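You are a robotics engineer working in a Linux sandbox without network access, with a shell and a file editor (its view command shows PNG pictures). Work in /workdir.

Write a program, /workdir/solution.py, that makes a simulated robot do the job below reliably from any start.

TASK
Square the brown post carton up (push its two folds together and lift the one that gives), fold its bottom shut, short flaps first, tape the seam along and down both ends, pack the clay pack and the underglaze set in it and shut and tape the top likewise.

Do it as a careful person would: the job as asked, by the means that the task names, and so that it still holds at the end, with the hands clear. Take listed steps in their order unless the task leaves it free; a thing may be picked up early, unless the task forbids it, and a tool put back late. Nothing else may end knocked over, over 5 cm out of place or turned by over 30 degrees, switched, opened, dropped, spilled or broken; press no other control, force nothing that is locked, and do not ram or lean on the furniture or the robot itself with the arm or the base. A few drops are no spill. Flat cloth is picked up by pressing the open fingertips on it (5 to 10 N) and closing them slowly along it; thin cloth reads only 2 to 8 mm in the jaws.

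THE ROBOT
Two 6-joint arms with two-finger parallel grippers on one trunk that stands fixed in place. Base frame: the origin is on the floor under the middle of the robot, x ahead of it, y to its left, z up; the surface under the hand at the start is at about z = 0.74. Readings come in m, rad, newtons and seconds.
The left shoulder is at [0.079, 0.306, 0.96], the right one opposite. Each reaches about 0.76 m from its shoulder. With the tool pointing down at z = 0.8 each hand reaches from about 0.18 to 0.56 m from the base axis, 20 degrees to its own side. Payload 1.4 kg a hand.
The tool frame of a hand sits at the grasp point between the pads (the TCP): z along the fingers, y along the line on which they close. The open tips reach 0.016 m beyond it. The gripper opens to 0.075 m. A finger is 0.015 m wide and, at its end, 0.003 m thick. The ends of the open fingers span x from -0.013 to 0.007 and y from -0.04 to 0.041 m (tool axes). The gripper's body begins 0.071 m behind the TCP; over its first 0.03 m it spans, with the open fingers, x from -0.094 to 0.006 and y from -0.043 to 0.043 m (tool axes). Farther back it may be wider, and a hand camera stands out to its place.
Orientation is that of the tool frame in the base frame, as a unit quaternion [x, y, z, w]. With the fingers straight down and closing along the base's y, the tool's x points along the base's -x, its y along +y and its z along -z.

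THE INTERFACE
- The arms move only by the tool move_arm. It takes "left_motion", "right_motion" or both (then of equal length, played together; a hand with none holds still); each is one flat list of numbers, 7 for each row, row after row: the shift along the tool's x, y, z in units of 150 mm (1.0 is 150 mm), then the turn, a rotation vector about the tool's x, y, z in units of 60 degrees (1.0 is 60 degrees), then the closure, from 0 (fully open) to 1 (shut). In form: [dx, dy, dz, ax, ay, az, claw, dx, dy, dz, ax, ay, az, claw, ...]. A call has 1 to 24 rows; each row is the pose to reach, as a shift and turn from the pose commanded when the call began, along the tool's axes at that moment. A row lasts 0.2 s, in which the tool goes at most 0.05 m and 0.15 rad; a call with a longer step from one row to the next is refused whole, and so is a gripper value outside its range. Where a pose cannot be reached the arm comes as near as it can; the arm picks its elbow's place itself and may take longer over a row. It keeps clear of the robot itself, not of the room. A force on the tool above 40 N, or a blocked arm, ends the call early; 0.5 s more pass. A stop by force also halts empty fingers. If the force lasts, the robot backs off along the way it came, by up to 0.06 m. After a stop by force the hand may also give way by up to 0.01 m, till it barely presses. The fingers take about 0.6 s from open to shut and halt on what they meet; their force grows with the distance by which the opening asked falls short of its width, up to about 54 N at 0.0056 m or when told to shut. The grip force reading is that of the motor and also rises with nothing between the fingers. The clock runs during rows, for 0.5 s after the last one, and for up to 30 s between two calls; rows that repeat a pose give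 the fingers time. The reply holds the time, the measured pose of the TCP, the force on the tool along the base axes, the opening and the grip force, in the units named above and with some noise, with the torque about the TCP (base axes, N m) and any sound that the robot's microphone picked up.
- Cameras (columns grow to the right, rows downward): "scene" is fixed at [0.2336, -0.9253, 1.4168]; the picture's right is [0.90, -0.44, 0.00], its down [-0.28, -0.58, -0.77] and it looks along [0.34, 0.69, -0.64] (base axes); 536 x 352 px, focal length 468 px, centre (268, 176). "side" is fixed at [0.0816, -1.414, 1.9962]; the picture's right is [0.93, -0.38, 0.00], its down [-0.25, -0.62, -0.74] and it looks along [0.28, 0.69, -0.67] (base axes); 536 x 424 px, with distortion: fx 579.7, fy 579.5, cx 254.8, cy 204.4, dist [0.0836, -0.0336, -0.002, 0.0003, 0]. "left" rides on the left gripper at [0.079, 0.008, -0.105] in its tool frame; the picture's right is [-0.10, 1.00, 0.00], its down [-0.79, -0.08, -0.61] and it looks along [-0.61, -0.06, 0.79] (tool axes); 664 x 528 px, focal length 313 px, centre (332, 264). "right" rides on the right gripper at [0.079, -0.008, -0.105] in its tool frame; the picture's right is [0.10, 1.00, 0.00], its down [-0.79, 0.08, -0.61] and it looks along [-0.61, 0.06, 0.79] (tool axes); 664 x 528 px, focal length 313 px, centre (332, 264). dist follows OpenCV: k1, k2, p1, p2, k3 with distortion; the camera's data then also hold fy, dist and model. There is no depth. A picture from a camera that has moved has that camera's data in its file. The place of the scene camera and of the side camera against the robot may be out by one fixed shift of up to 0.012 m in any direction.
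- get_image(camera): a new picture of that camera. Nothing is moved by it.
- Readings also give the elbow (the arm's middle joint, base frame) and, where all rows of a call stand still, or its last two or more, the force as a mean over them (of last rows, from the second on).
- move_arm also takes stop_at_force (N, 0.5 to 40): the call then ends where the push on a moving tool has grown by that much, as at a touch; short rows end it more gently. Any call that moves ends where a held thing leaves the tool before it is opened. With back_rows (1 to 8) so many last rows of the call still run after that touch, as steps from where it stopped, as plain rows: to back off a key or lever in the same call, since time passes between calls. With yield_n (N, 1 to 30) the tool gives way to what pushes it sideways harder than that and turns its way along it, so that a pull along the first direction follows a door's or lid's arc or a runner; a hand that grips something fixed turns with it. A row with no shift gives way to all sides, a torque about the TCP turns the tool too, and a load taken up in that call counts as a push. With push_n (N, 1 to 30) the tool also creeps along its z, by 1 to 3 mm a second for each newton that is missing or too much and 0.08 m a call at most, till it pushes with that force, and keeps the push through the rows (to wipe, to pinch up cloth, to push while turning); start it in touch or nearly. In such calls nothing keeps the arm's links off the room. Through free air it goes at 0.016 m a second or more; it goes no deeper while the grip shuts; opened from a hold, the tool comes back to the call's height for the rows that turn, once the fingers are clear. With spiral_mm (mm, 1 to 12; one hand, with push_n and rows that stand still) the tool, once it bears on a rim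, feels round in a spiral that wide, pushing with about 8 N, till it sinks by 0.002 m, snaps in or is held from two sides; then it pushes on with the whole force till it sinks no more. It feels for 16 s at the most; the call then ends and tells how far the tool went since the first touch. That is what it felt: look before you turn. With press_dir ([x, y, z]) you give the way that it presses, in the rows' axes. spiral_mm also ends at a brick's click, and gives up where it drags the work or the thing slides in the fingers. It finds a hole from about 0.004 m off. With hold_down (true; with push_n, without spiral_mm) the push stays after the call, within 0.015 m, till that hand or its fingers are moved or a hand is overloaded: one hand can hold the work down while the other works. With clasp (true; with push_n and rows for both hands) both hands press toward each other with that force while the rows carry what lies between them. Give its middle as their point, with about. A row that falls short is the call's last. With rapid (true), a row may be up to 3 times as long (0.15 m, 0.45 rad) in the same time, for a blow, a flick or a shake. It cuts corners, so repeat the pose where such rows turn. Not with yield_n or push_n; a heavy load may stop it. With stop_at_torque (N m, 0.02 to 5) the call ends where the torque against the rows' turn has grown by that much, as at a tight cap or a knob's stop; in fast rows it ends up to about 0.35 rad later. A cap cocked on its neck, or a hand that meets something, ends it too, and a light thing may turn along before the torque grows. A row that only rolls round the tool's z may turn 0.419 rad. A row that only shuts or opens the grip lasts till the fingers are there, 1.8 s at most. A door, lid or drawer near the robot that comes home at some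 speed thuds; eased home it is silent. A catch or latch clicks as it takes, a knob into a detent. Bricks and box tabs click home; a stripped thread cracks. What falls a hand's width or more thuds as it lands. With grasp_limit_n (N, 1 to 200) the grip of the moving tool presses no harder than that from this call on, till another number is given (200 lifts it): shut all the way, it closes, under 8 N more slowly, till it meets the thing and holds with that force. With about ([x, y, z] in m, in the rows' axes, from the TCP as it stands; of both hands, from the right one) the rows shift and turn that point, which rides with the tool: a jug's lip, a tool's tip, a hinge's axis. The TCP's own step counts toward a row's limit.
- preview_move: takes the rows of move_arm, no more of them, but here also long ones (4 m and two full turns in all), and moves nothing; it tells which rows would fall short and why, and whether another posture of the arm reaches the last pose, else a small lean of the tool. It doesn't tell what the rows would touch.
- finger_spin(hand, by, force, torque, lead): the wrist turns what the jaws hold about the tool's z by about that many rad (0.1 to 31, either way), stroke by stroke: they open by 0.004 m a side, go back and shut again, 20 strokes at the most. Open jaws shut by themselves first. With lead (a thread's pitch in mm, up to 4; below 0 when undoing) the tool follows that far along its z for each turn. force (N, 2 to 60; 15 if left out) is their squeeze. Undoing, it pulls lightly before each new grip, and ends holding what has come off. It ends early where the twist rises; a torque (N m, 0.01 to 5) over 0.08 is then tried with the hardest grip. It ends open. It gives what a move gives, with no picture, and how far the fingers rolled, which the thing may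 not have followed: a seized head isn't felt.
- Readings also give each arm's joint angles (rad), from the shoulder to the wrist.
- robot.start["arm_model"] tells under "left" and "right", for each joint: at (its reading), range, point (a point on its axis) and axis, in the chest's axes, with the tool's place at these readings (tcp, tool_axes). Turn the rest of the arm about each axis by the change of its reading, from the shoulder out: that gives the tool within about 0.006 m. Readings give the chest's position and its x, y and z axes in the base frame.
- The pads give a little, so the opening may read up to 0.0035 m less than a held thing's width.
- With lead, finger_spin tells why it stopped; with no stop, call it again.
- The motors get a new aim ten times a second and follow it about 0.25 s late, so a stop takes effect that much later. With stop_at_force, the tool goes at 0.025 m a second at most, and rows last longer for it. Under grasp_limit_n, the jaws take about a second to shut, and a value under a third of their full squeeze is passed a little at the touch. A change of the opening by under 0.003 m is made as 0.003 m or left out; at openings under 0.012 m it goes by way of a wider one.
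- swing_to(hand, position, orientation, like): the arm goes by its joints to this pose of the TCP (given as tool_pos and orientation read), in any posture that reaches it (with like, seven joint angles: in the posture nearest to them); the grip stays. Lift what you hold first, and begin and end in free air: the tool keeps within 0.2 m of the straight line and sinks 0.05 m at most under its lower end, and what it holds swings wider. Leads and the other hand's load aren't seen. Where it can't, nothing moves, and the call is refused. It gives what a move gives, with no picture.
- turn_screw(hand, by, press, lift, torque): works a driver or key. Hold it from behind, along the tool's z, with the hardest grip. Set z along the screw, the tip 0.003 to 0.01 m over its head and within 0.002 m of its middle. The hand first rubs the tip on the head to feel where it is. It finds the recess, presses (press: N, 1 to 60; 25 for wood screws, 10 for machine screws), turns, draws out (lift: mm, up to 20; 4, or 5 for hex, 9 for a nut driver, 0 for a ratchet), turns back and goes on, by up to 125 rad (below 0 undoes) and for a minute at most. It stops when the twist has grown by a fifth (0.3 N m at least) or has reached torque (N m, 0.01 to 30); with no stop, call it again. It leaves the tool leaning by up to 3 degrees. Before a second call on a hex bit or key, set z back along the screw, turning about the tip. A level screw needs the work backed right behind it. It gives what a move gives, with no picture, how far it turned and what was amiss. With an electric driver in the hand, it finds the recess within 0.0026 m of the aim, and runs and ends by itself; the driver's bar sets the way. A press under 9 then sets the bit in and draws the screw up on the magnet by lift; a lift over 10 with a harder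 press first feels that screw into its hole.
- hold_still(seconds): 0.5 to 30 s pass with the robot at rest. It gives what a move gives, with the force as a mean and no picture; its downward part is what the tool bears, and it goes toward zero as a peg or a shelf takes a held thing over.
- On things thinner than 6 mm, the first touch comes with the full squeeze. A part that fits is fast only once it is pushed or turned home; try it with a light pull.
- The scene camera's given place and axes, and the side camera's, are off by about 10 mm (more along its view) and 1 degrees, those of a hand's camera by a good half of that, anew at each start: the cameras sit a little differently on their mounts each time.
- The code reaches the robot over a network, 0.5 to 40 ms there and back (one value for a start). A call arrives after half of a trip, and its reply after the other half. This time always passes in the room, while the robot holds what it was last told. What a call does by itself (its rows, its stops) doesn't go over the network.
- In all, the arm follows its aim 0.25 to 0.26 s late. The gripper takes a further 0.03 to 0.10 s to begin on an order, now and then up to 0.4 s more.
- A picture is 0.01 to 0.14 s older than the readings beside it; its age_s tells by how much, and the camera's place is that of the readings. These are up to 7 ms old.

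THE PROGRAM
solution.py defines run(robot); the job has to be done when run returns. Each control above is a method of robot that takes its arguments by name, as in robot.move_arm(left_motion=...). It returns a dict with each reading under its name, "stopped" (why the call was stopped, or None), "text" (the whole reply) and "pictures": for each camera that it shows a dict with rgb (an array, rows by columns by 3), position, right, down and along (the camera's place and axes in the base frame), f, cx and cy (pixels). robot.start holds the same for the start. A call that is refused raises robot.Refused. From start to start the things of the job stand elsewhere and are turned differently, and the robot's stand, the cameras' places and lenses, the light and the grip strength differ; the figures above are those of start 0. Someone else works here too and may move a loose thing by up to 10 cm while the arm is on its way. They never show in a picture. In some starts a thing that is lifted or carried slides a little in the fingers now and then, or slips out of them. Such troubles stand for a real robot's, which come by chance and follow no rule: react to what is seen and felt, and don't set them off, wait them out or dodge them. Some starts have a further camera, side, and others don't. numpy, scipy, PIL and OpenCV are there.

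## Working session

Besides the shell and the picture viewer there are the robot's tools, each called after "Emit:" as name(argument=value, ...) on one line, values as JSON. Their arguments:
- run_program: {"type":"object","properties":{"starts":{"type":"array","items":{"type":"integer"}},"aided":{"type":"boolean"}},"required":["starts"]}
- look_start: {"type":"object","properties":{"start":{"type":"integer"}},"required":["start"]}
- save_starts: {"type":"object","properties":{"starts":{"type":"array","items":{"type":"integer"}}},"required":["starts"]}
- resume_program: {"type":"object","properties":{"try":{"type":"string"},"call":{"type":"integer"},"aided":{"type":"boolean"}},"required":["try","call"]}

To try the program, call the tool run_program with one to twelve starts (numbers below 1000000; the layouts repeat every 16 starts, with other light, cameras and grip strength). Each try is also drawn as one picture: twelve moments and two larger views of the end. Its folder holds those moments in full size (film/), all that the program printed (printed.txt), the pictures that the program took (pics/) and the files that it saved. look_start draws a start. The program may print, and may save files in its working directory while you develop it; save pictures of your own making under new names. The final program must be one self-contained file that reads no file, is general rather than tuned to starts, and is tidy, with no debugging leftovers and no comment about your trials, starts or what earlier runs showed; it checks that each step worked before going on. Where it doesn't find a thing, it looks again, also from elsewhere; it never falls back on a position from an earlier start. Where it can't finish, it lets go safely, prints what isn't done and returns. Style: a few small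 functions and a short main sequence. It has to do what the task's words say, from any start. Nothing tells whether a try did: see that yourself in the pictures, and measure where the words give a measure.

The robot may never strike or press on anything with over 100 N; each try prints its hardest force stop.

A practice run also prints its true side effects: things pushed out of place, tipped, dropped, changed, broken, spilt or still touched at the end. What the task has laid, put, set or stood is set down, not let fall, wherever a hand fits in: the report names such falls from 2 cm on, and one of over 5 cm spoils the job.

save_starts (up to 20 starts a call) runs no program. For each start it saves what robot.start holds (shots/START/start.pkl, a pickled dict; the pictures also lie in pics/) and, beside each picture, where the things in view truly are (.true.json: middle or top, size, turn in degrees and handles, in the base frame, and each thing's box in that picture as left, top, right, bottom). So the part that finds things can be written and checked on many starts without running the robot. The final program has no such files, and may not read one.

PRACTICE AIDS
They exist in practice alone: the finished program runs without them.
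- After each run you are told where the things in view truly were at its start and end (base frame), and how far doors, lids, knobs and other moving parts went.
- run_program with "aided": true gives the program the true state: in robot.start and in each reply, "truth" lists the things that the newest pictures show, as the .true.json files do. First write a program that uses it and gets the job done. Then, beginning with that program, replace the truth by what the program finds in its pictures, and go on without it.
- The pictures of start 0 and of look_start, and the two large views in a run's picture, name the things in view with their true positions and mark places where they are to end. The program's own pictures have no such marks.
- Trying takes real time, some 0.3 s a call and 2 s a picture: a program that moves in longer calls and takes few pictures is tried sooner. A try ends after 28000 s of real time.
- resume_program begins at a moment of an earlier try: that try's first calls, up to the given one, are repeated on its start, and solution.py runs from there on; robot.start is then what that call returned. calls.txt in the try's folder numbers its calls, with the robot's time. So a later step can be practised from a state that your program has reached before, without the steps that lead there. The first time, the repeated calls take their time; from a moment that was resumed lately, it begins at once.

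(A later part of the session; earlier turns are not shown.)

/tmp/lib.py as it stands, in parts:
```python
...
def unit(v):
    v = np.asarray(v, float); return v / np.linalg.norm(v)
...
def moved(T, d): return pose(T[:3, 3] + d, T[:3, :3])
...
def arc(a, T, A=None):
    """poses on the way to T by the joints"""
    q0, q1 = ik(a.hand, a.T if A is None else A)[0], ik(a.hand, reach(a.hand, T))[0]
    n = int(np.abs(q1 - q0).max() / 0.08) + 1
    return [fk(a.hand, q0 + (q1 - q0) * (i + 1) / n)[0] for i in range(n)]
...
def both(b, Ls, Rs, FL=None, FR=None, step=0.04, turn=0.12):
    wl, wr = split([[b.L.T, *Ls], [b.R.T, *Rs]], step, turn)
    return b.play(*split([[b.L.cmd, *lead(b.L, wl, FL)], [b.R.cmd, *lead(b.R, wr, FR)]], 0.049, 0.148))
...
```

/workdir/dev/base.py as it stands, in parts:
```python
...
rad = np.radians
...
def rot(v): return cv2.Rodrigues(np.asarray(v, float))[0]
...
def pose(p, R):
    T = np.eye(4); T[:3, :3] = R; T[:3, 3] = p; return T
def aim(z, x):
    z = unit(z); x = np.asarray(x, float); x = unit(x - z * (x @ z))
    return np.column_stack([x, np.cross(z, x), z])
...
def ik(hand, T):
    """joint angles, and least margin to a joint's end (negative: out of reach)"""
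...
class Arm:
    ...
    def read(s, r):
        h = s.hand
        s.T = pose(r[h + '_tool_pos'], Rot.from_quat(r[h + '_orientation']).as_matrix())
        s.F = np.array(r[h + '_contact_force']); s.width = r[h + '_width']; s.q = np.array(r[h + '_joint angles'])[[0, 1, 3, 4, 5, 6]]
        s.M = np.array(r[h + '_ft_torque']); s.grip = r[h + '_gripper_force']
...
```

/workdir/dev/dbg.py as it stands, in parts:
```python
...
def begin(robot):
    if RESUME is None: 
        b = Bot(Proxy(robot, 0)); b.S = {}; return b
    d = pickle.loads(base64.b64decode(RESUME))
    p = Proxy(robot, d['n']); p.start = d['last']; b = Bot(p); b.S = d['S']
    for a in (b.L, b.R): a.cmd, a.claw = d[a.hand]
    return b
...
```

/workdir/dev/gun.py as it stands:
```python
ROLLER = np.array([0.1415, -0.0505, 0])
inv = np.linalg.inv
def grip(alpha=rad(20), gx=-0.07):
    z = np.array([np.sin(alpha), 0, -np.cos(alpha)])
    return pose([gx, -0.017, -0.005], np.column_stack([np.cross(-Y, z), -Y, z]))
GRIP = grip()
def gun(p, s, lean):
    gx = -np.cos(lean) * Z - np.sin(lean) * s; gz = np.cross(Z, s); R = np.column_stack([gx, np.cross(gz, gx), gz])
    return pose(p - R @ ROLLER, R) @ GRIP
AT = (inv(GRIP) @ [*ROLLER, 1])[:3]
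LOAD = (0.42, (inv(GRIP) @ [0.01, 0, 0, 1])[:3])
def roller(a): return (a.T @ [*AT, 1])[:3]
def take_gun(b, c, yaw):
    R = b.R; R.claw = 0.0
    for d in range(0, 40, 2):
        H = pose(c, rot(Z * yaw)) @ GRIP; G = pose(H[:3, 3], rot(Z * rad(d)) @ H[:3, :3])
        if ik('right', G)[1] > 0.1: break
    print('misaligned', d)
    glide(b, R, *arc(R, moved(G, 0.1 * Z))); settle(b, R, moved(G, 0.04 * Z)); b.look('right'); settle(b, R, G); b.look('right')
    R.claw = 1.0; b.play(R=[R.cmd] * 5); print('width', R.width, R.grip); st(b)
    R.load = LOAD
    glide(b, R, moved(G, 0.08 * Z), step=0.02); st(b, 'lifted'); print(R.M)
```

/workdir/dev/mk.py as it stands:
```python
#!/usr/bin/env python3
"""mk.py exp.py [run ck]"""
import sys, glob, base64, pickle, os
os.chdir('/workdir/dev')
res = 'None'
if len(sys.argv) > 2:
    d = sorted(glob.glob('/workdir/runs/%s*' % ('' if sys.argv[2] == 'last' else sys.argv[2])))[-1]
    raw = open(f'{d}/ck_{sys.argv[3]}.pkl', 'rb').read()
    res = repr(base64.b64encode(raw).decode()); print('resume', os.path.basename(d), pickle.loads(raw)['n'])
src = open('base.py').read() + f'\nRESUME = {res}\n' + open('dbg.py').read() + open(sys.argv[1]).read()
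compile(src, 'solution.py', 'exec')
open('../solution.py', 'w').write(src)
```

View /workdir/v/a.png

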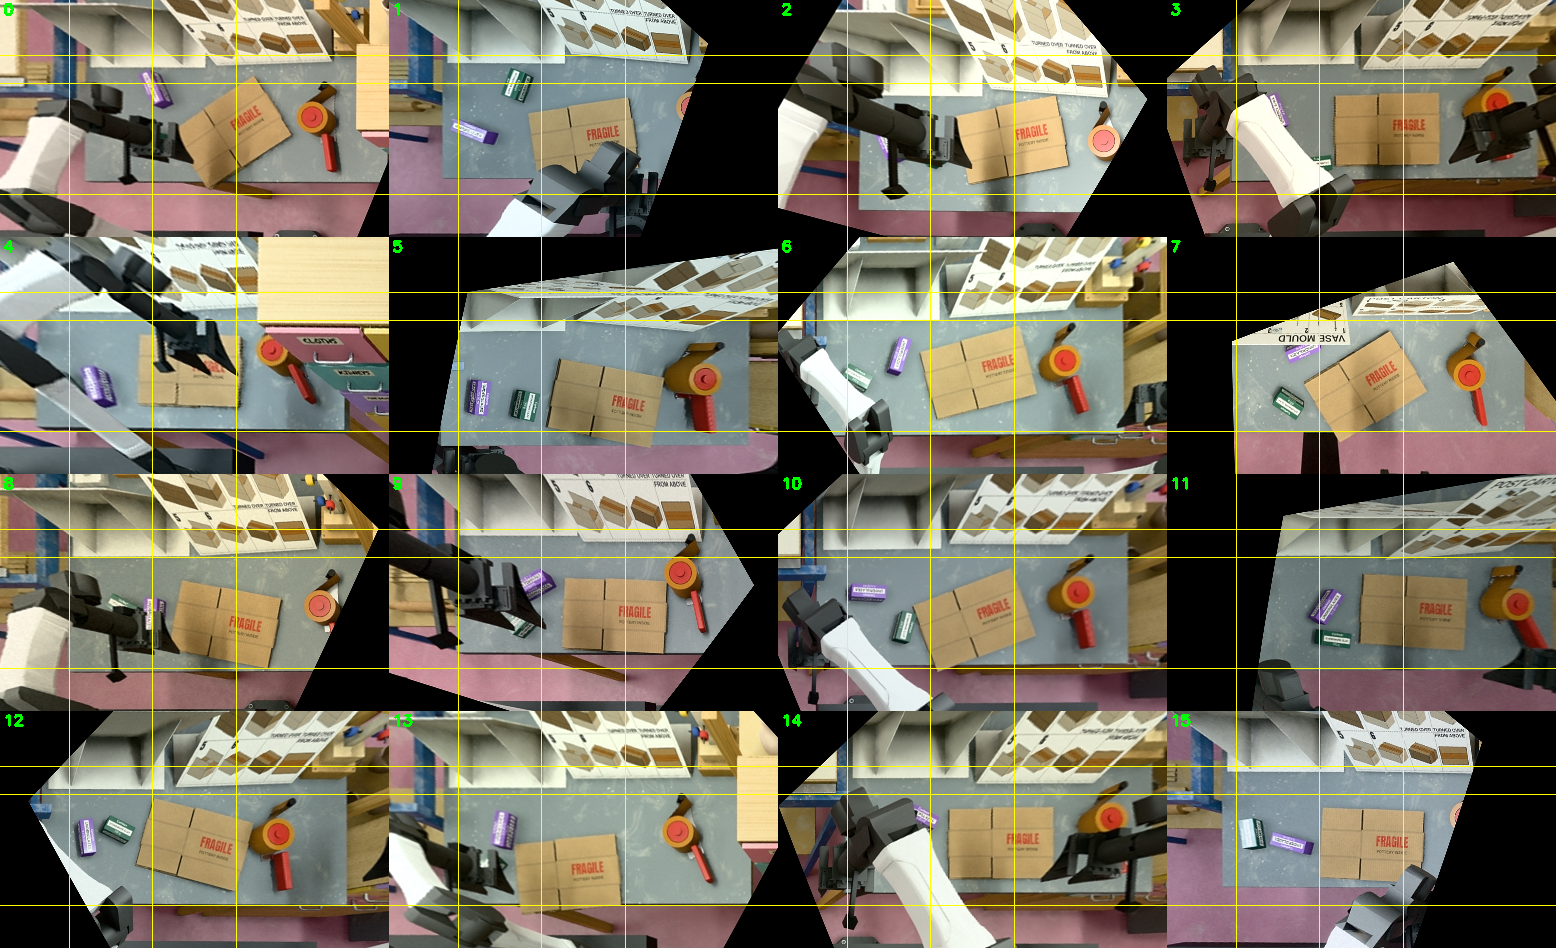

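```bash
cd /workdir/dev; cat > col.py <<'E'
exec(open('base.py').read()); exec(open('gun.py').read())
def seg(a, b, r, n=5): return [(*(a + (b - a) * t), r) for t in np.linspace(0, 1, n)]
def hand_spheres(T, open_=0.0):
    P = [(0, 0, 0.008, 0.008 + open_), (-0.008, 0, -0.012, 0.014 + open_), (-0.02, 0, -0.035, 0.024 + open_), (-0.02, 0.02, -0.075, 0.03), (-0.02, -0.02, -0.075, 0.03),
         (-0.068, 0.02, -0.075, 0.03), (-0.068, -0.02, -0.075, 0.03), (-0.044, 0, -0.115, 0.04), (0.03, 0, -0.115, 0.012), (0.055, 0, -0.12, 0.012), (0.087, 0, -0.12, 0.02)]
    return [(*(T @ [*p[:3], 1])[:3], p[3]) for p in P]
def arm_spheres(hand, T, open_=0.0):
    q, m = ik(hand, T); sg = 1 if hand == 'right' else -1; a = sg * q[0]
    r = np.array([np.cos(a), np.sin(a), 0]); up = lambda t: np.sin(t) * r + np.cos(t) * Z
    p1 = np.array([0.06, -0.3 * sg, 0.96]); p2 = p1 + 0.02 * r; p3 = p2 + 0.264 * up(q[1]); p4 = p3 + 0.2523 * up(q[1] + q[2] - 0.2402); w = p4 + 0.074 * up(q[1] + q[2] + q[3])
    k = p3 + 0.06 * up(q[1] + q[2] - np.pi / 2)
    return np.array(seg(p1 - 0.04 * Z, p2, 0.045, 2) + seg(p2, p3, 0.035) + seg(k, p4, 0.033) + seg(p4, w, 0.04, 3) + hand_spheres(T, open_)), m
def gun_spheres(T):
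    G = T @ inv(GRIP)
    P = [(0.035 + 0.03 * np.cos(t), 0.0085 + 0.03 * np.sin(t), 0, 0.03) for t in np.arange(0, 6.2, 1.05)] + [(x, -0.017, 0, 0.018) for x in (-0.14, -0.11, -0.08, -0.05)] + [(0.09, -0.03, 0, 0.03), (0.13, -0.045, 0, 0.025)]
    return np.array([(*(G @ [*p[:3], 1])[:3], p[3]) for p in P])
def gap(A, B): return (np.linalg.norm(A[:, None, :3] - B[None, :, :3], axis=2) - A[:, None, 3] - B[None, :, 3]).min()
def boxgap(A, c, Rm, half):
    d = np.abs((A[:, :3] - c) @ Rm) - half
    return (np.linalg.norm(np.maximum(d, 0), axis=1) + np.minimum(d.max(1), 0) - A[:, 3]).min()
def robotgap(A): 
    return min(boxgap(A, np.array([-0.04, 0, 0.875]), np.eye(3), np.array([0.15, 0.38, 0.03])), (np.linalg.norm(A[:, :2] - [-0.03, 0], axis=1) - 0.04 - A[:, 3]).min())
E
cat > s5.py <<'E'
exec(open('col.py').read())
import itertools
def left_best(p, yaws, els, S, straddle=None):
    best = (-1, None)
    for ya in yaws:
        for el in els:
            h = rot(Z * rad(ya)) @ X; z = np.cos(rad(el)) * h - np.sin(rad(el)) * Z; Rm = aim(z, -Z); T = pose(p - 0.016 * Rm[:, 2], Rm)
            A, m = arm_spheres('left', T)
            v = min(min(gap(A, B) for B in S), m * 0.15)
            if v > best[0]: best = (v, (ya, el))
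    return best
for top in (0.92, 0.847):
  for xe in (0.24, 0.30, 0.37):
    res = []
    for psi, cx, cy in itertools.product((130, 140, 150, 160, 170, 180), np.arange(0.40, 0.54, 0.02), np.arange(-0.2, 0.11, 0.05)):
        s = rot(Z * rad(psi)) @ X; v = np.cross(s, Z); c = np.array([cx, cy, top])
        if cx - 0.11 * abs(s[0]) - 0.04 * abs(s[1]) < xe - 0.015: continue
        def score(T):
            A, m = arm_spheres('right', T); B = np.vstack([A[2:], gun_spheres(T)])
            return min(m * 0.15, robotgap(B[5:]), (xe + 0.44 - B[:, 0] - B[:, 3]).min()), B
        a = max((min(score(gun(c - k * s - h * Z, s, rad(l)))[0] for k, h in ((0.14, 0.065), (0.124, -0.012))), l) for l in (-10, 0))
        if a[0] < 0.01: continue
        o = []
        for l in (65, 80):
            r = [score(gun(c + 0.124 * s - h * Z, s, rad(l))) for h in (0.065, -0.012)]
            sc = min(x[0] for x in r)
            if sc < 0.01: continue
            lb = left_best(c + 0.04 * v - 0.02 * s, range(-110, -30, 20), (35, 50), [x[1] for x in r])
            o.append((min(sc, lb[0]), l, round(sc, 3), round(lb[0], 3), lb[1]))
        if o: o = max(o); res.append((round(min(a[0], o[0]), 3), psi, round(cx, 2), round(cy, 2), round(a[0], 3), a[1], o[1:]))
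    print(top, xe)
    for r in sorted(res, reverse=True)[:6]: print('  ', r)
E
time python3 s5.py 2>&1 | sed 's/np.float64//g'
```

```text
0.92 0.24
   ((0.028), 130, (0.44), (-0.2), (0.065), 0, (65, (0.034), (0.028), (-70, 35)))
   ((0.025), 130, (0.44), (-0.15), (0.065), 0, (65, (0.03), (0.025), (-70, 35)))
   ((0.019), 150, (0.42), (-0.2), (0.019), 0, (65, (0.022), (0.066), (-70, 35)))
   ((0.019), 140, (0.44), (-0.2), (0.038), 0, (65, (0.019), (0.053), (-70, 35)))
   ((0.018), 140, (0.46), (-0.05), (0.018), 0, (65, (0.024), (0.022), (-70, 35)))
   ((0.018), 140, (0.46), (-0.1), (0.018), 0, (65, (0.022), (0.043), (-70, 35)))
0.92 0.3
   ((0.038), 140, (0.48), (-0.1), (0.043), 0, (65, (0.039), (0.038), (-70, 35)))
   ((0.034), 140, (0.46), (-0.2), (0.034), 0, (65, (0.036), (0.046), (-70, 35)))
   ((0.032), 140, (0.48), (-0.15), (0.032), 0, (65, (0.043), (0.049), (-70, 35)))
   ((0.028), 130, (0.44), (-0.2), (0.094), 0, (65, (0.034), (0.028), (-70, 35)))
   ((0.025), 130, (0.44), (-0.15), (0.109), 0, (65, (0.03), (0.025), (-70, 35)))
   ((0.023), 140, (0.46), (-0.15), (0.054), 0, (65, (0.023), (0.05), (-70, 35)))
0.92 0.37
   ((0.038), 140, (0.48), (-0.1), (0.043), 0, (65, (0.039), (0.038), (-70, 35)))
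   ((0.032), 140, (0.48), (-0.15), (0.032), 0, (65, (0.043), (0.049), (-70, 35)))
   ((0.02), 140, (0.5), (-0.1), (0.02), 0, (65, (0.055), (0.034), (-70, 35)))
   ((0.017), 140, (0.48), (-0.05), (0.046), 0, (65, (0.04), (0.017), (-70, 35)))
   ((0.014), 130, (0.46), (-0.15), (0.103), 0, (65, (0.046), (0.014), (-70, 35)))
   ((0.013), 140, (0.5), (-0.05), (0.023), 0, (65, (0.056), (0.013), (-70, 35)))
0.847 0.24
0.847 0.3
   ((0.012), 130, (0.5), (-0.15), (0.065), 0, (65, (0.012), (0.018), (-70, 35)))
   ((0.01), 130, (0.5), (-0.2), (0.065), 0, (65, (0.012), (0.01), (-70, 35)))
   ((0.006), 130, (0.5), (-0.1), (0.065), 0, (65, (0.012), (0.006), (-70, 35)))
   ((0.003), 130, (0.5), (-0.05), (0.065), 0, (65, (0.012), (0.003), (-70, 35)))
   ((0.001), 130, (0.52), (-0.1), (0.045), 0, (65, (0.026), (0.001), (-70, 35)))
   ((-0.001), 130, (0.52), (-0.15), (0.045), 0, (65, (0.025), (-0.001), (-70, 35)))
0.847 0.37
   ((0.017), 140, (0.54), (-0.1), (0.033), 0, (65, (0.017), (0.038), (-70, 35)))
   ((0.016), 140, (0.54), (-0.05), (0.035), 0, (65, (0.018), (0.016), (-70, 35)))
   ((0.016), 140, (0.54), (-0.15), (0.024), 0, (65, (0.016), (0.019), (-70, 35)))
   ((0.012), 130, (0.5), (-0.15), (0.112), 0, (65, (0.012), (0.018), (-70, 35)))
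   ((0.01), 130, (0.5), (-0.2), (0.098), 0, (65, (0.012), (0.01), (-70, 35)))
   ((0.006), 130, (0.5), (-0.1), (0.127), 0, (65, (0.012), (0.006), (-70, 35)))
real	0m5.807s
user	0m5.801s
sys	0m0.088s
```

```bash
cd /workdir; ls runs/007_start3 runs/007_start3/pics | head -70; cat runs/007_start3/printed.txt | head -20; grep -l "camera_pose\|calib" dev/*.py; cat dev/ident.py | head -50; python3 -c "import cv2; print(cv2.__version__, hasattr(cv2,'SIFT_create'))"; nproc; free -g
```

```text
runs/007_start3:
calls.txt
film
film.png
log.pkl
pics
printed.txt
solution.py

runs/007_start3/pics:
000_left.json
000_left.png
000_right.json
000_right.png
000_scene.json
000_scene.png
000_side.json
000_side.png
002_left.json
002_left.png
003_right.json
003_right.png
017_left.json
017_left.png
018_right.json
018_right.png
032_left.json
032_left.png
033_right.json
033_right.png
047_left.json
047_left.png
048_right.json
048_right.png
062_left.json
062_left.png
063_right.json
063_right.png
077_left.json
077_left.png
078_right.json
078_right.png
092_left.json
092_left.png
094_right.json
094_right.png
108_left.json
108_left.png
109_right.json
109_right.png
dev/dbg.py
dev/g1.py
dev/g2.py
dev/g3.py
dev/g4.py
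dev/h8.py
from base import *
import pickle,sys,glob
img=np.full((4*220,6*260,3),255,np.uint8)
r=0
for f in sorted(glob.glob('../runs/007*/log.pkl')):
  L=pickle.load(open(f,'rb'))
  for h in ['left','right']:
    qc=np.array([ik(h,e[h]['cmd'])[0] for e in L]); q=np.array([ik(h,e[h]['T'])[0] for e in L]); q=np.array([e[h]['q'] for e in L])
    e=(q-qc)[1:]; dq=np.diff(q,axis=0); want=qc[1:]-q[:-1]
    print(f[-22:-8],h)
    for j in range(6):
        p=dq[:,j]>0.004; n=dq[:,j]<-0.004
        print('  j',j,'mean+ %.4f sd %.4f | mean- %.4f sd %.4f'%(e[p,j].mean(),e[p,j].std(),e[n,j].mean(),e[n,j].std()))
        x0,y0=j*260+130,r*220+110
        cv2.line(img,(x0-120,y0),(x0+120,y0),(200,200,200));cv2.line(img,(x0,y0-100),(x0,y0+100),(200,200,200))
        for w,ee in zip(want[:,j],e[:,j]): cv2.circle(img,(int(x0+np.clip(w,-.12,.12)*1000),int(y0-ee*3500)),2,(0,0,200),-1)
    r+=1
cv2.imwrite('../v/a.png',img)
4.12.0 True
2
               total        used        free      shared  buff/cache   available
Mem:               3           0           3           0           0           3
Swap:              0           0           0
```

```bash
cd /workdir/dev; cat > c1.py <<'E'
def run(robot):
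    b = begin(robot); R, L = b.R, b.L
    rng = np.random.default_rng(1); D = []
    both(b, [moved(L.T, 0.08 * Z)], [moved(R.T, 0.08 * Z)])
    def draw(a):
        sg = 1 if a is L else -1
        while True:
            p = np.array([rng.uniform(0.25, 0.5), sg * rng.uniform(0.13, 0.42), rng.uniform(0.93, 1.15)])
            at = np.array([rng.uniform(0.45, 0.75), rng.uniform(-0.3, 0.2), 0.76])
            z = unit(unit(at - p) + [-0.15, 0, -0.3] + rng.normal(0, 0.15, 3))
            T = pose(p, aim(z, -Z - X) @ rot(Z * rng.uniform(-1.2, 1.2)))
            q, m = ik(a.hand, T)
            if m > 0.15 and q[2] > 0.6: return T
    for k in range(16):
        A, B = draw(L), draw(R)
        wl, wr = arc(L, A), arc(R, B); n = max(len(wl), len(wr))
        both(b, wl + [wl[-1]] * (n - len(wl)), wr + [wr[-1]] * (n - len(wr)))
        for a in (L, R):
            r = b.robot.get_image(camera=a.hand)
            D.append(dict(hand=a.hand, T=a.T.copy(), q=a.q.copy(), qc=ik(a.hand, a.cmd)[0], pic=r['pictures'][a.hand], truth=r['truth']))
    pickle.dump((D, robot.start['arm_model']), open('cal.pkl', 'wb'))
E
python3 mk.py c1.py
```

```text
(no output)
```

Emit:
run_program(starts=[3,4,5], aided=true)

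```text
start 3: the program ran to its end; ended at 68 s after 50 calls; force stops 0; side effects: none; picture: runs/037_start3/film.png
truly, at the start (base frame, m): brown post carton middle [0.525, -0.16, 0.742], turned -90.0 degrees; clay pack middle [0.399, 0.032, 0.757], turned 96.0 degrees; brown post carton inside top [0.48, -0.16, 0.818], turned -90.0 degrees; underglaze set middle [0.585, 0.172, 0.758], turned 21.0 degrees; brown post carton back bottom flap middle [0.436, -0.31, 0.751], turned to 0.0 degrees (shut 90.0, open 0.0); brown post carton front bottom flap middle [0.436, -0.16, 0.742], turned to 0.0 degrees (shut 90.0, open 0.0); brown post carton left bottom flap middle [0.44, -0.125, 0.748], turned to 0.0 degrees (shut 90.0, open 0.0); brown post carton back wall middle [0.525, -0.31, 0.751], turned to 178.0 degrees (shut 90.0, open 0.0); brown post carton left wall middle [0.525, -0.125, 0.748], turned to 2.0 degrees (shut 90.0, open 0.0); brown post carton back top flap middle [0.614, -0.31, 0.751], turned to 0.0 degrees (shut 90.0, open 0.0); brown post carton front top flap middle [0.614, -0.16, 0.742], turned to 0.0 degrees (shut 90.0, open 0.0); brown post carton left top flap middle [0.61, -0.125, 0.748], turned to 0.0 degrees (shut 90.0, open 0.0); red tape gun middle [0.554, -0.581, 0.769], turned 10.0 degrees
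truly, at the end (base frame, m): brown post carton middle [0.525, -0.16, 0.742], turned -90.0 degrees; clay pack middle [0.399, 0.032, 0.757], turned 96.0 degrees; brown post carton inside top [0.48, -0.16, 0.818], turned -90.0 degrees; underglaze set middle [0.585, 0.172, 0.758], turned 21.0 degrees; brown post carton back bottom flap middle [0.436, -0.31, 0.751], turned to 0.0 degrees (shut 90.0, open 0.0); brown post carton back wall middle [0.525, -0.31, 0.751], turned to 178.0 degrees (shut 90.0, open 0.0); brown post carton front bottom flap middle [0.436, -0.16, 0.742], turned to 0.0 degrees (shut 90.0, open 0.0); brown post carton back top flap middle [0.614, -0.31, 0.751], turned to 0.0 degrees (shut 90.0, open 0.0); brown post carton left bottom flap middle [0.44, -0.125, 0.748], turned to 0.0 degrees (shut 90.0, open 0.0); brown post carton left wall middle [0.525, -0.125, 0.748], turned to 2.0 degrees (shut 90.0, open 0.0); red tape gun middle [0.554, -0.581, 0.769], turned 10.0 degrees; brown post carton front top flap middle [0.614, -0.16, 0.742], turned to 0.0 degrees (shut 90.0, open 0.0); brown post carton left top flap middle [0.61, -0.125, 0.748], turned to 0.0 degrees (shut 90.0, open 0.0)
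truly, parts that move: brown post carton back bottom flap turns from 90 (shut) to 0 (open) degrees: 0 at the start, 0 to 0 on the way, 0 at the end; brown post carton front bottom flap turns from 90 (shut) to 0 (open) degrees: 0 at the start, 0 to 0 on the way, 0 at the end; brown post carton left bottom flap turns from 90 (shut) to 0 (open) degrees: 0 at the start, 0 to 0 on the way, 0 at the end; brown post carton back wall turns from 90 (shut) to 0 (open) degrees: 178 at the start, 178 to 178 on the way, 178 at the end; brown post carton left wall turns from 90 (shut) to 0 (open) degrees: 2 at the start, 2 to 2 on the way, 2 at the end; brown post carton back top flap turns from 90 (shut) to 0 (open) degrees: 0 at the start, 0 to 0 on the way, 0 at the end; brown post carton front top flap turns from 90 (shut) to 0 (open) degrees: 0 at the start, 0 to 0 on the way, 0 at the end; brown post carton left top flap turns from 90 (shut) to 0 (open) degrees: 0 at the start, 0 to 0 on the way, 0 at the end

start 4: the program ran to its end; ended at 68 s after 50 calls; force stops 0; side effects: none; picture: runs/037_start4/film.png
truly, at the start (base frame, m): brown post carton middle [0.503, -0.067, 0.742], turned -91.0 degrees; clay pack middle [0.441, 0.291, 0.757], turned -136.0 degrees; brown post carton inside top [0.459, -0.066, 0.818], turned -91.0 degrees; underglaze set middle [0.432, 0.163, 0.758], turned 16.0 degrees; red tape gun middle [0.511, -0.511, 0.769], turned 27.0 degrees; brown post carton left bottom flap middle [0.419, -0.03, 0.748], turned to 0.0 degrees (shut 90.0, open 0.0); brown post carton front bottom flap middle [0.415, -0.065, 0.742], turned to 0.0 degrees (shut 90.0, open 0.0); brown post carton left wall middle [0.504, -0.032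, 0.748], turned to 2.0 degrees (shut 90.0, open 0.0); brown post carton right bottom flap middle [0.414, -0.25, 0.744], turned to -0.0 degrees (shut 90.0, open 0.0); brown post carton back bottom flap middle [0.411, -0.215, 0.751], turned to 0.0 degrees (shut 90.0, open 0.0); brown post carton right wall middle [0.499, -0.252, 0.744], turned to 2.0 degrees (shut 90.0, open 0.0); brown post carton left top flap middle [0.589, -0.034, 0.748], turned to 0.0 degrees (shut 90.0, open 0.0); brown post carton back wall middle [0.5, -0.217, 0.751], turned to 178.0 degrees (shut 90.0, open 0.0); brown post carton front top flap middle [0.592, -0.069, 0.742], turned to 0.0 degrees (shut 90.0, open 0.0); cloths class drawer middle [0.434, -0.892, 1.005], slid to 0.0 (shut 0.0, open 0.176); kidneys class drawer middle [0.434, -0.892, 0.897], slid to 0.0 (shut 0.0, open 0.176)
truly, at the end (base frame, m): brown post carton middle [0.503, -0.067, 0.742], turned -91.0 degrees; clay pack middle [0.441, 0.291, 0.757], turned -136.0 degrees; brown post carton inside top [0.459, -0.066, 0.818], turned -91.0 degrees; underglaze set middle [0.432, 0.163, 0.758], turned 16.0 degrees; brown post carton right bottom flap middle [0.414, -0.25, 0.744], turned to -0.0 degrees (shut 90.0, open 0.0); brown post carton back bottom flap middle [0.411, -0.215, 0.751], turned to 0.0 degrees (shut 90.0, open 0.0); brown post carton right wall middle [0.499, -0.252, 0.744], turned to 2.0 degrees (shut 90.0, open 0.0); red tape gun middle [0.511, -0.511, 0.769], turned 27.0 degrees; brown post carton back wall middle [0.5, -0.217, 0.751], turned to 178.0 degrees (shut 90.0, open 0.0); brown post carton right top flap middle [0.584, -0.254, 0.744], turned to -0.0 degrees (shut 90.0, open 0.0); brown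 post carton back top flap middle [0.589, -0.219, 0.751], turned to 0.0 degrees (shut 90.0, open 0.0); brown post carton left bottom flap middle [0.419, -0.03, 0.748], turned to 0.0 degrees (shut 90.0, open 0.0); brown post carton front bottom flap middle [0.415, -0.065, 0.742], turned to 0.0 degrees (shut 90.0, open 0.0); brown post carton left wall middle [0.504, -0.032, 0.748], turned to 2.0 degrees (shut 90.0, open 0.0); brown post carton front top flap middle [0.592, -0.069, 0.742], turned to 0.0 degrees (shut 90.0, open 0.0); brown post carton left top flap middle [0.589, -0.034, 0.748], turned to 0.0 degrees (shut 90.0, open 0.0)
truly, parts that move: brown post carton left bottom flap turns from 90 (shut) to 0 (open) degrees: 0 at the start, 0 to 0 on the way, 0 at the end; brown post carton front bottom flap turns from 90 (shut) to 0 (open) degrees: 0 at the start, 0 to 0 on the way, 0 at the end; brown post carton left wall turns from 90 (shut) to 0 (open) degrees: 2 at the start, 2 to 2 on the way, 2 at the end; brown post carton right bottom flap turns from 90 (shut) to 0 (open) degrees: -0 at the start, -0 to -0 on the way, -0 at the end; brown post carton back bottom flap turns from 90 (shut) to 0 (open) degrees: 0 at the start, 0 to 0 on the way, 0 at the end; brown post carton right wall turns from 90 (shut) to 0 (open) degrees: 2 at the start, 2 to 2 on the way, 2 at the end; brown post carton left top flap turns from 90 (shut) to 0 (open) degrees: 0 at the start, 0 to 0 on the way, 0 at the end; brown post carton back wall turns from 90 (shut) to 0 (open) degrees: 178 at the start, 178 to 178 on the way, 178 at the end

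start 5: the program ran to its end; ended at 68 s after 50 calls; force stops 0; side effects: none; picture: runs/037_start5/film.png
truly, at the start (base frame, m): brown post carton middle [0.422, -0.138, 0.742], turned -101.0 degrees; clay pack middle [0.401, 0.082, 0.757], turned 168.0 degrees; brown post carton inside top [0.378, -0.129, 0.818], turned -101.0 degrees; underglaze set middle [0.43, 0.246, 0.758], turned 173.0 degrees; brown post carton front bottom flap middle [0.334, -0.121, 0.742], turned to 0.0 degrees (shut 90.0, open 0.0); brown post carton left bottom flap middle [0.345, -0.087, 0.748], turned to 0.0 degrees (shut 90.0, open 0.0); brown post carton back bottom flap middle [0.305, -0.268, 0.751], turned to 0.0 degrees (shut 90.0, open 0.0); brown post carton right bottom flap middle [0.303, -0.303, 0.744], turned to -0.0 degrees (shut 90.0, open 0.0); brown post carton left wall middle [0.428, -0.103, 0.748], turned to 2.0 degrees (shut 90.0, open 0.0); brown post carton back wall middle [0.393, -0.285, 0.751], turned to 178.0 degrees (shut 90.0, open 0.0); brown post carton right wall middle [0.386, -0.32, 0.744], turned to 2.0 degrees (shut 90.0, open 0.0); brown post carton left top flap middle [0.512, -0.12, 0.748], turned to 0.0 degrees (shut 90.0, open 0.0); brown post carton front top flap middle [0.509, -0.155, 0.742], turned to 0.0 degrees (shut 90.0, open 0.0); brown post carton back top flap middle [0.48, -0.302, 0.751], turned to 0.0 degrees (shut 90.0, open 0.0); brown post carton right top flap middle [0.469, -0.336, 0.744], turned to -0.0 degrees (shut 90.0, open 0.0)
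truly, at the end (base frame, m): brown post carton middle [0.422, -0.138, 0.742], turned -101.0 degrees; clay pack middle [0.401, 0.082, 0.757], turned 168.0 degrees; brown post carton inside top [0.378, -0.129, 0.818], turned -101.0 degrees; underglaze set middle [0.43, 0.246, 0.758], turned 173.0 degrees; brown post carton right wall middle [0.386, -0.32, 0.744], turned to 2.0 degrees (shut 90.0, open 0.0); brown post carton back wall middle [0.393, -0.285, 0.751], turned to 178.0 degrees (shut 90.0, open 0.0); brown post carton right top flap middle [0.469, -0.336, 0.744], turned to -0.0 degrees (shut 90.0, open 0.0); brown post carton back top flap middle [0.48, -0.302, 0.751], turned to 0.0 degrees (shut 90.0, open 0.0); red tape gun middle [0.46, -0.492, 0.769], turned 7.0 degrees; brown post carton right bottom flap middle [0.303, -0.303, 0.744], turned to -0.0 degrees (shut 90.0, open 0.0); brown post carton back bottom flap middle [0.305, -0.268, 0.751], turned to 0.0 degrees (shut 90.0, open 0.0); brown post carton front top flap middle [0.509, -0.155, 0.742], turned to 0.0 degrees (shut 90.0, open 0.0); brown post carton front bottom flap middle [0.334, -0.121, 0.742], turned to 0.0 degrees (shut 90.0, open 0.0); brown post carton left wall middle [0.428, -0.103, 0.748], turned to 2.0 degrees (shut 90.0, open 0.0); brown post carton left top flap middle [0.512, -0.12, 0.748], turned to 0.0 degrees (shut 90.0, open 0.0); brown post carton left bottom flap middle [0.345, -0.087, 0.748], turned to 0.0 degrees (shut 90.0, open 0.0)
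truly, parts that move: brown post carton front bottom flap turns from 90 (shut) to 0 (open) degrees: 0 at the start, 0 to 0 on the way, 0 at the end; brown post carton left bottom flap turns from 90 (shut) to 0 (open) degrees: 0 at the start, 0 to 0 on the way, 0 at the end; brown post carton back bottom flap turns from 90 (shut) to 0 (open) degrees: 0 at the start, 0 to 0 on the way, 0 at the end; brown post carton right bottom flap turns from 90 (shut) to 0 (open) degrees: -0 at the start, -0 to -0 on the way, -0 at the end; brown post carton left wall turns from 90 (shut) to 0 (open) degrees: 2 at the start, 2 to 2 on the way, 2 at the end; brown post carton back wall turns from 90 (shut) to 0 (open) degrees: 178 at the start, 178 to 178 on the way, 178 at the end; brown post carton right wall turns from 90 (shut) to 0 (open) degrees: 2 at the start, 2 to 2 on the way, 2 at the end; brown post carton left top flap turns from 90 (shut) to 0 (open) degrees: 0 at the start, 0 to 0 on the way, 0 at the end
```

```bash
cd /workdir; ls runs | tail -3; python3 dev/mon.py 037_start5 'left@1:9,right@1:9' 4 0.5
```

```text
037_start3
037_start4
037_start5
/workdir/runs/037_start5 16 (1056, 1328, 3)
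```

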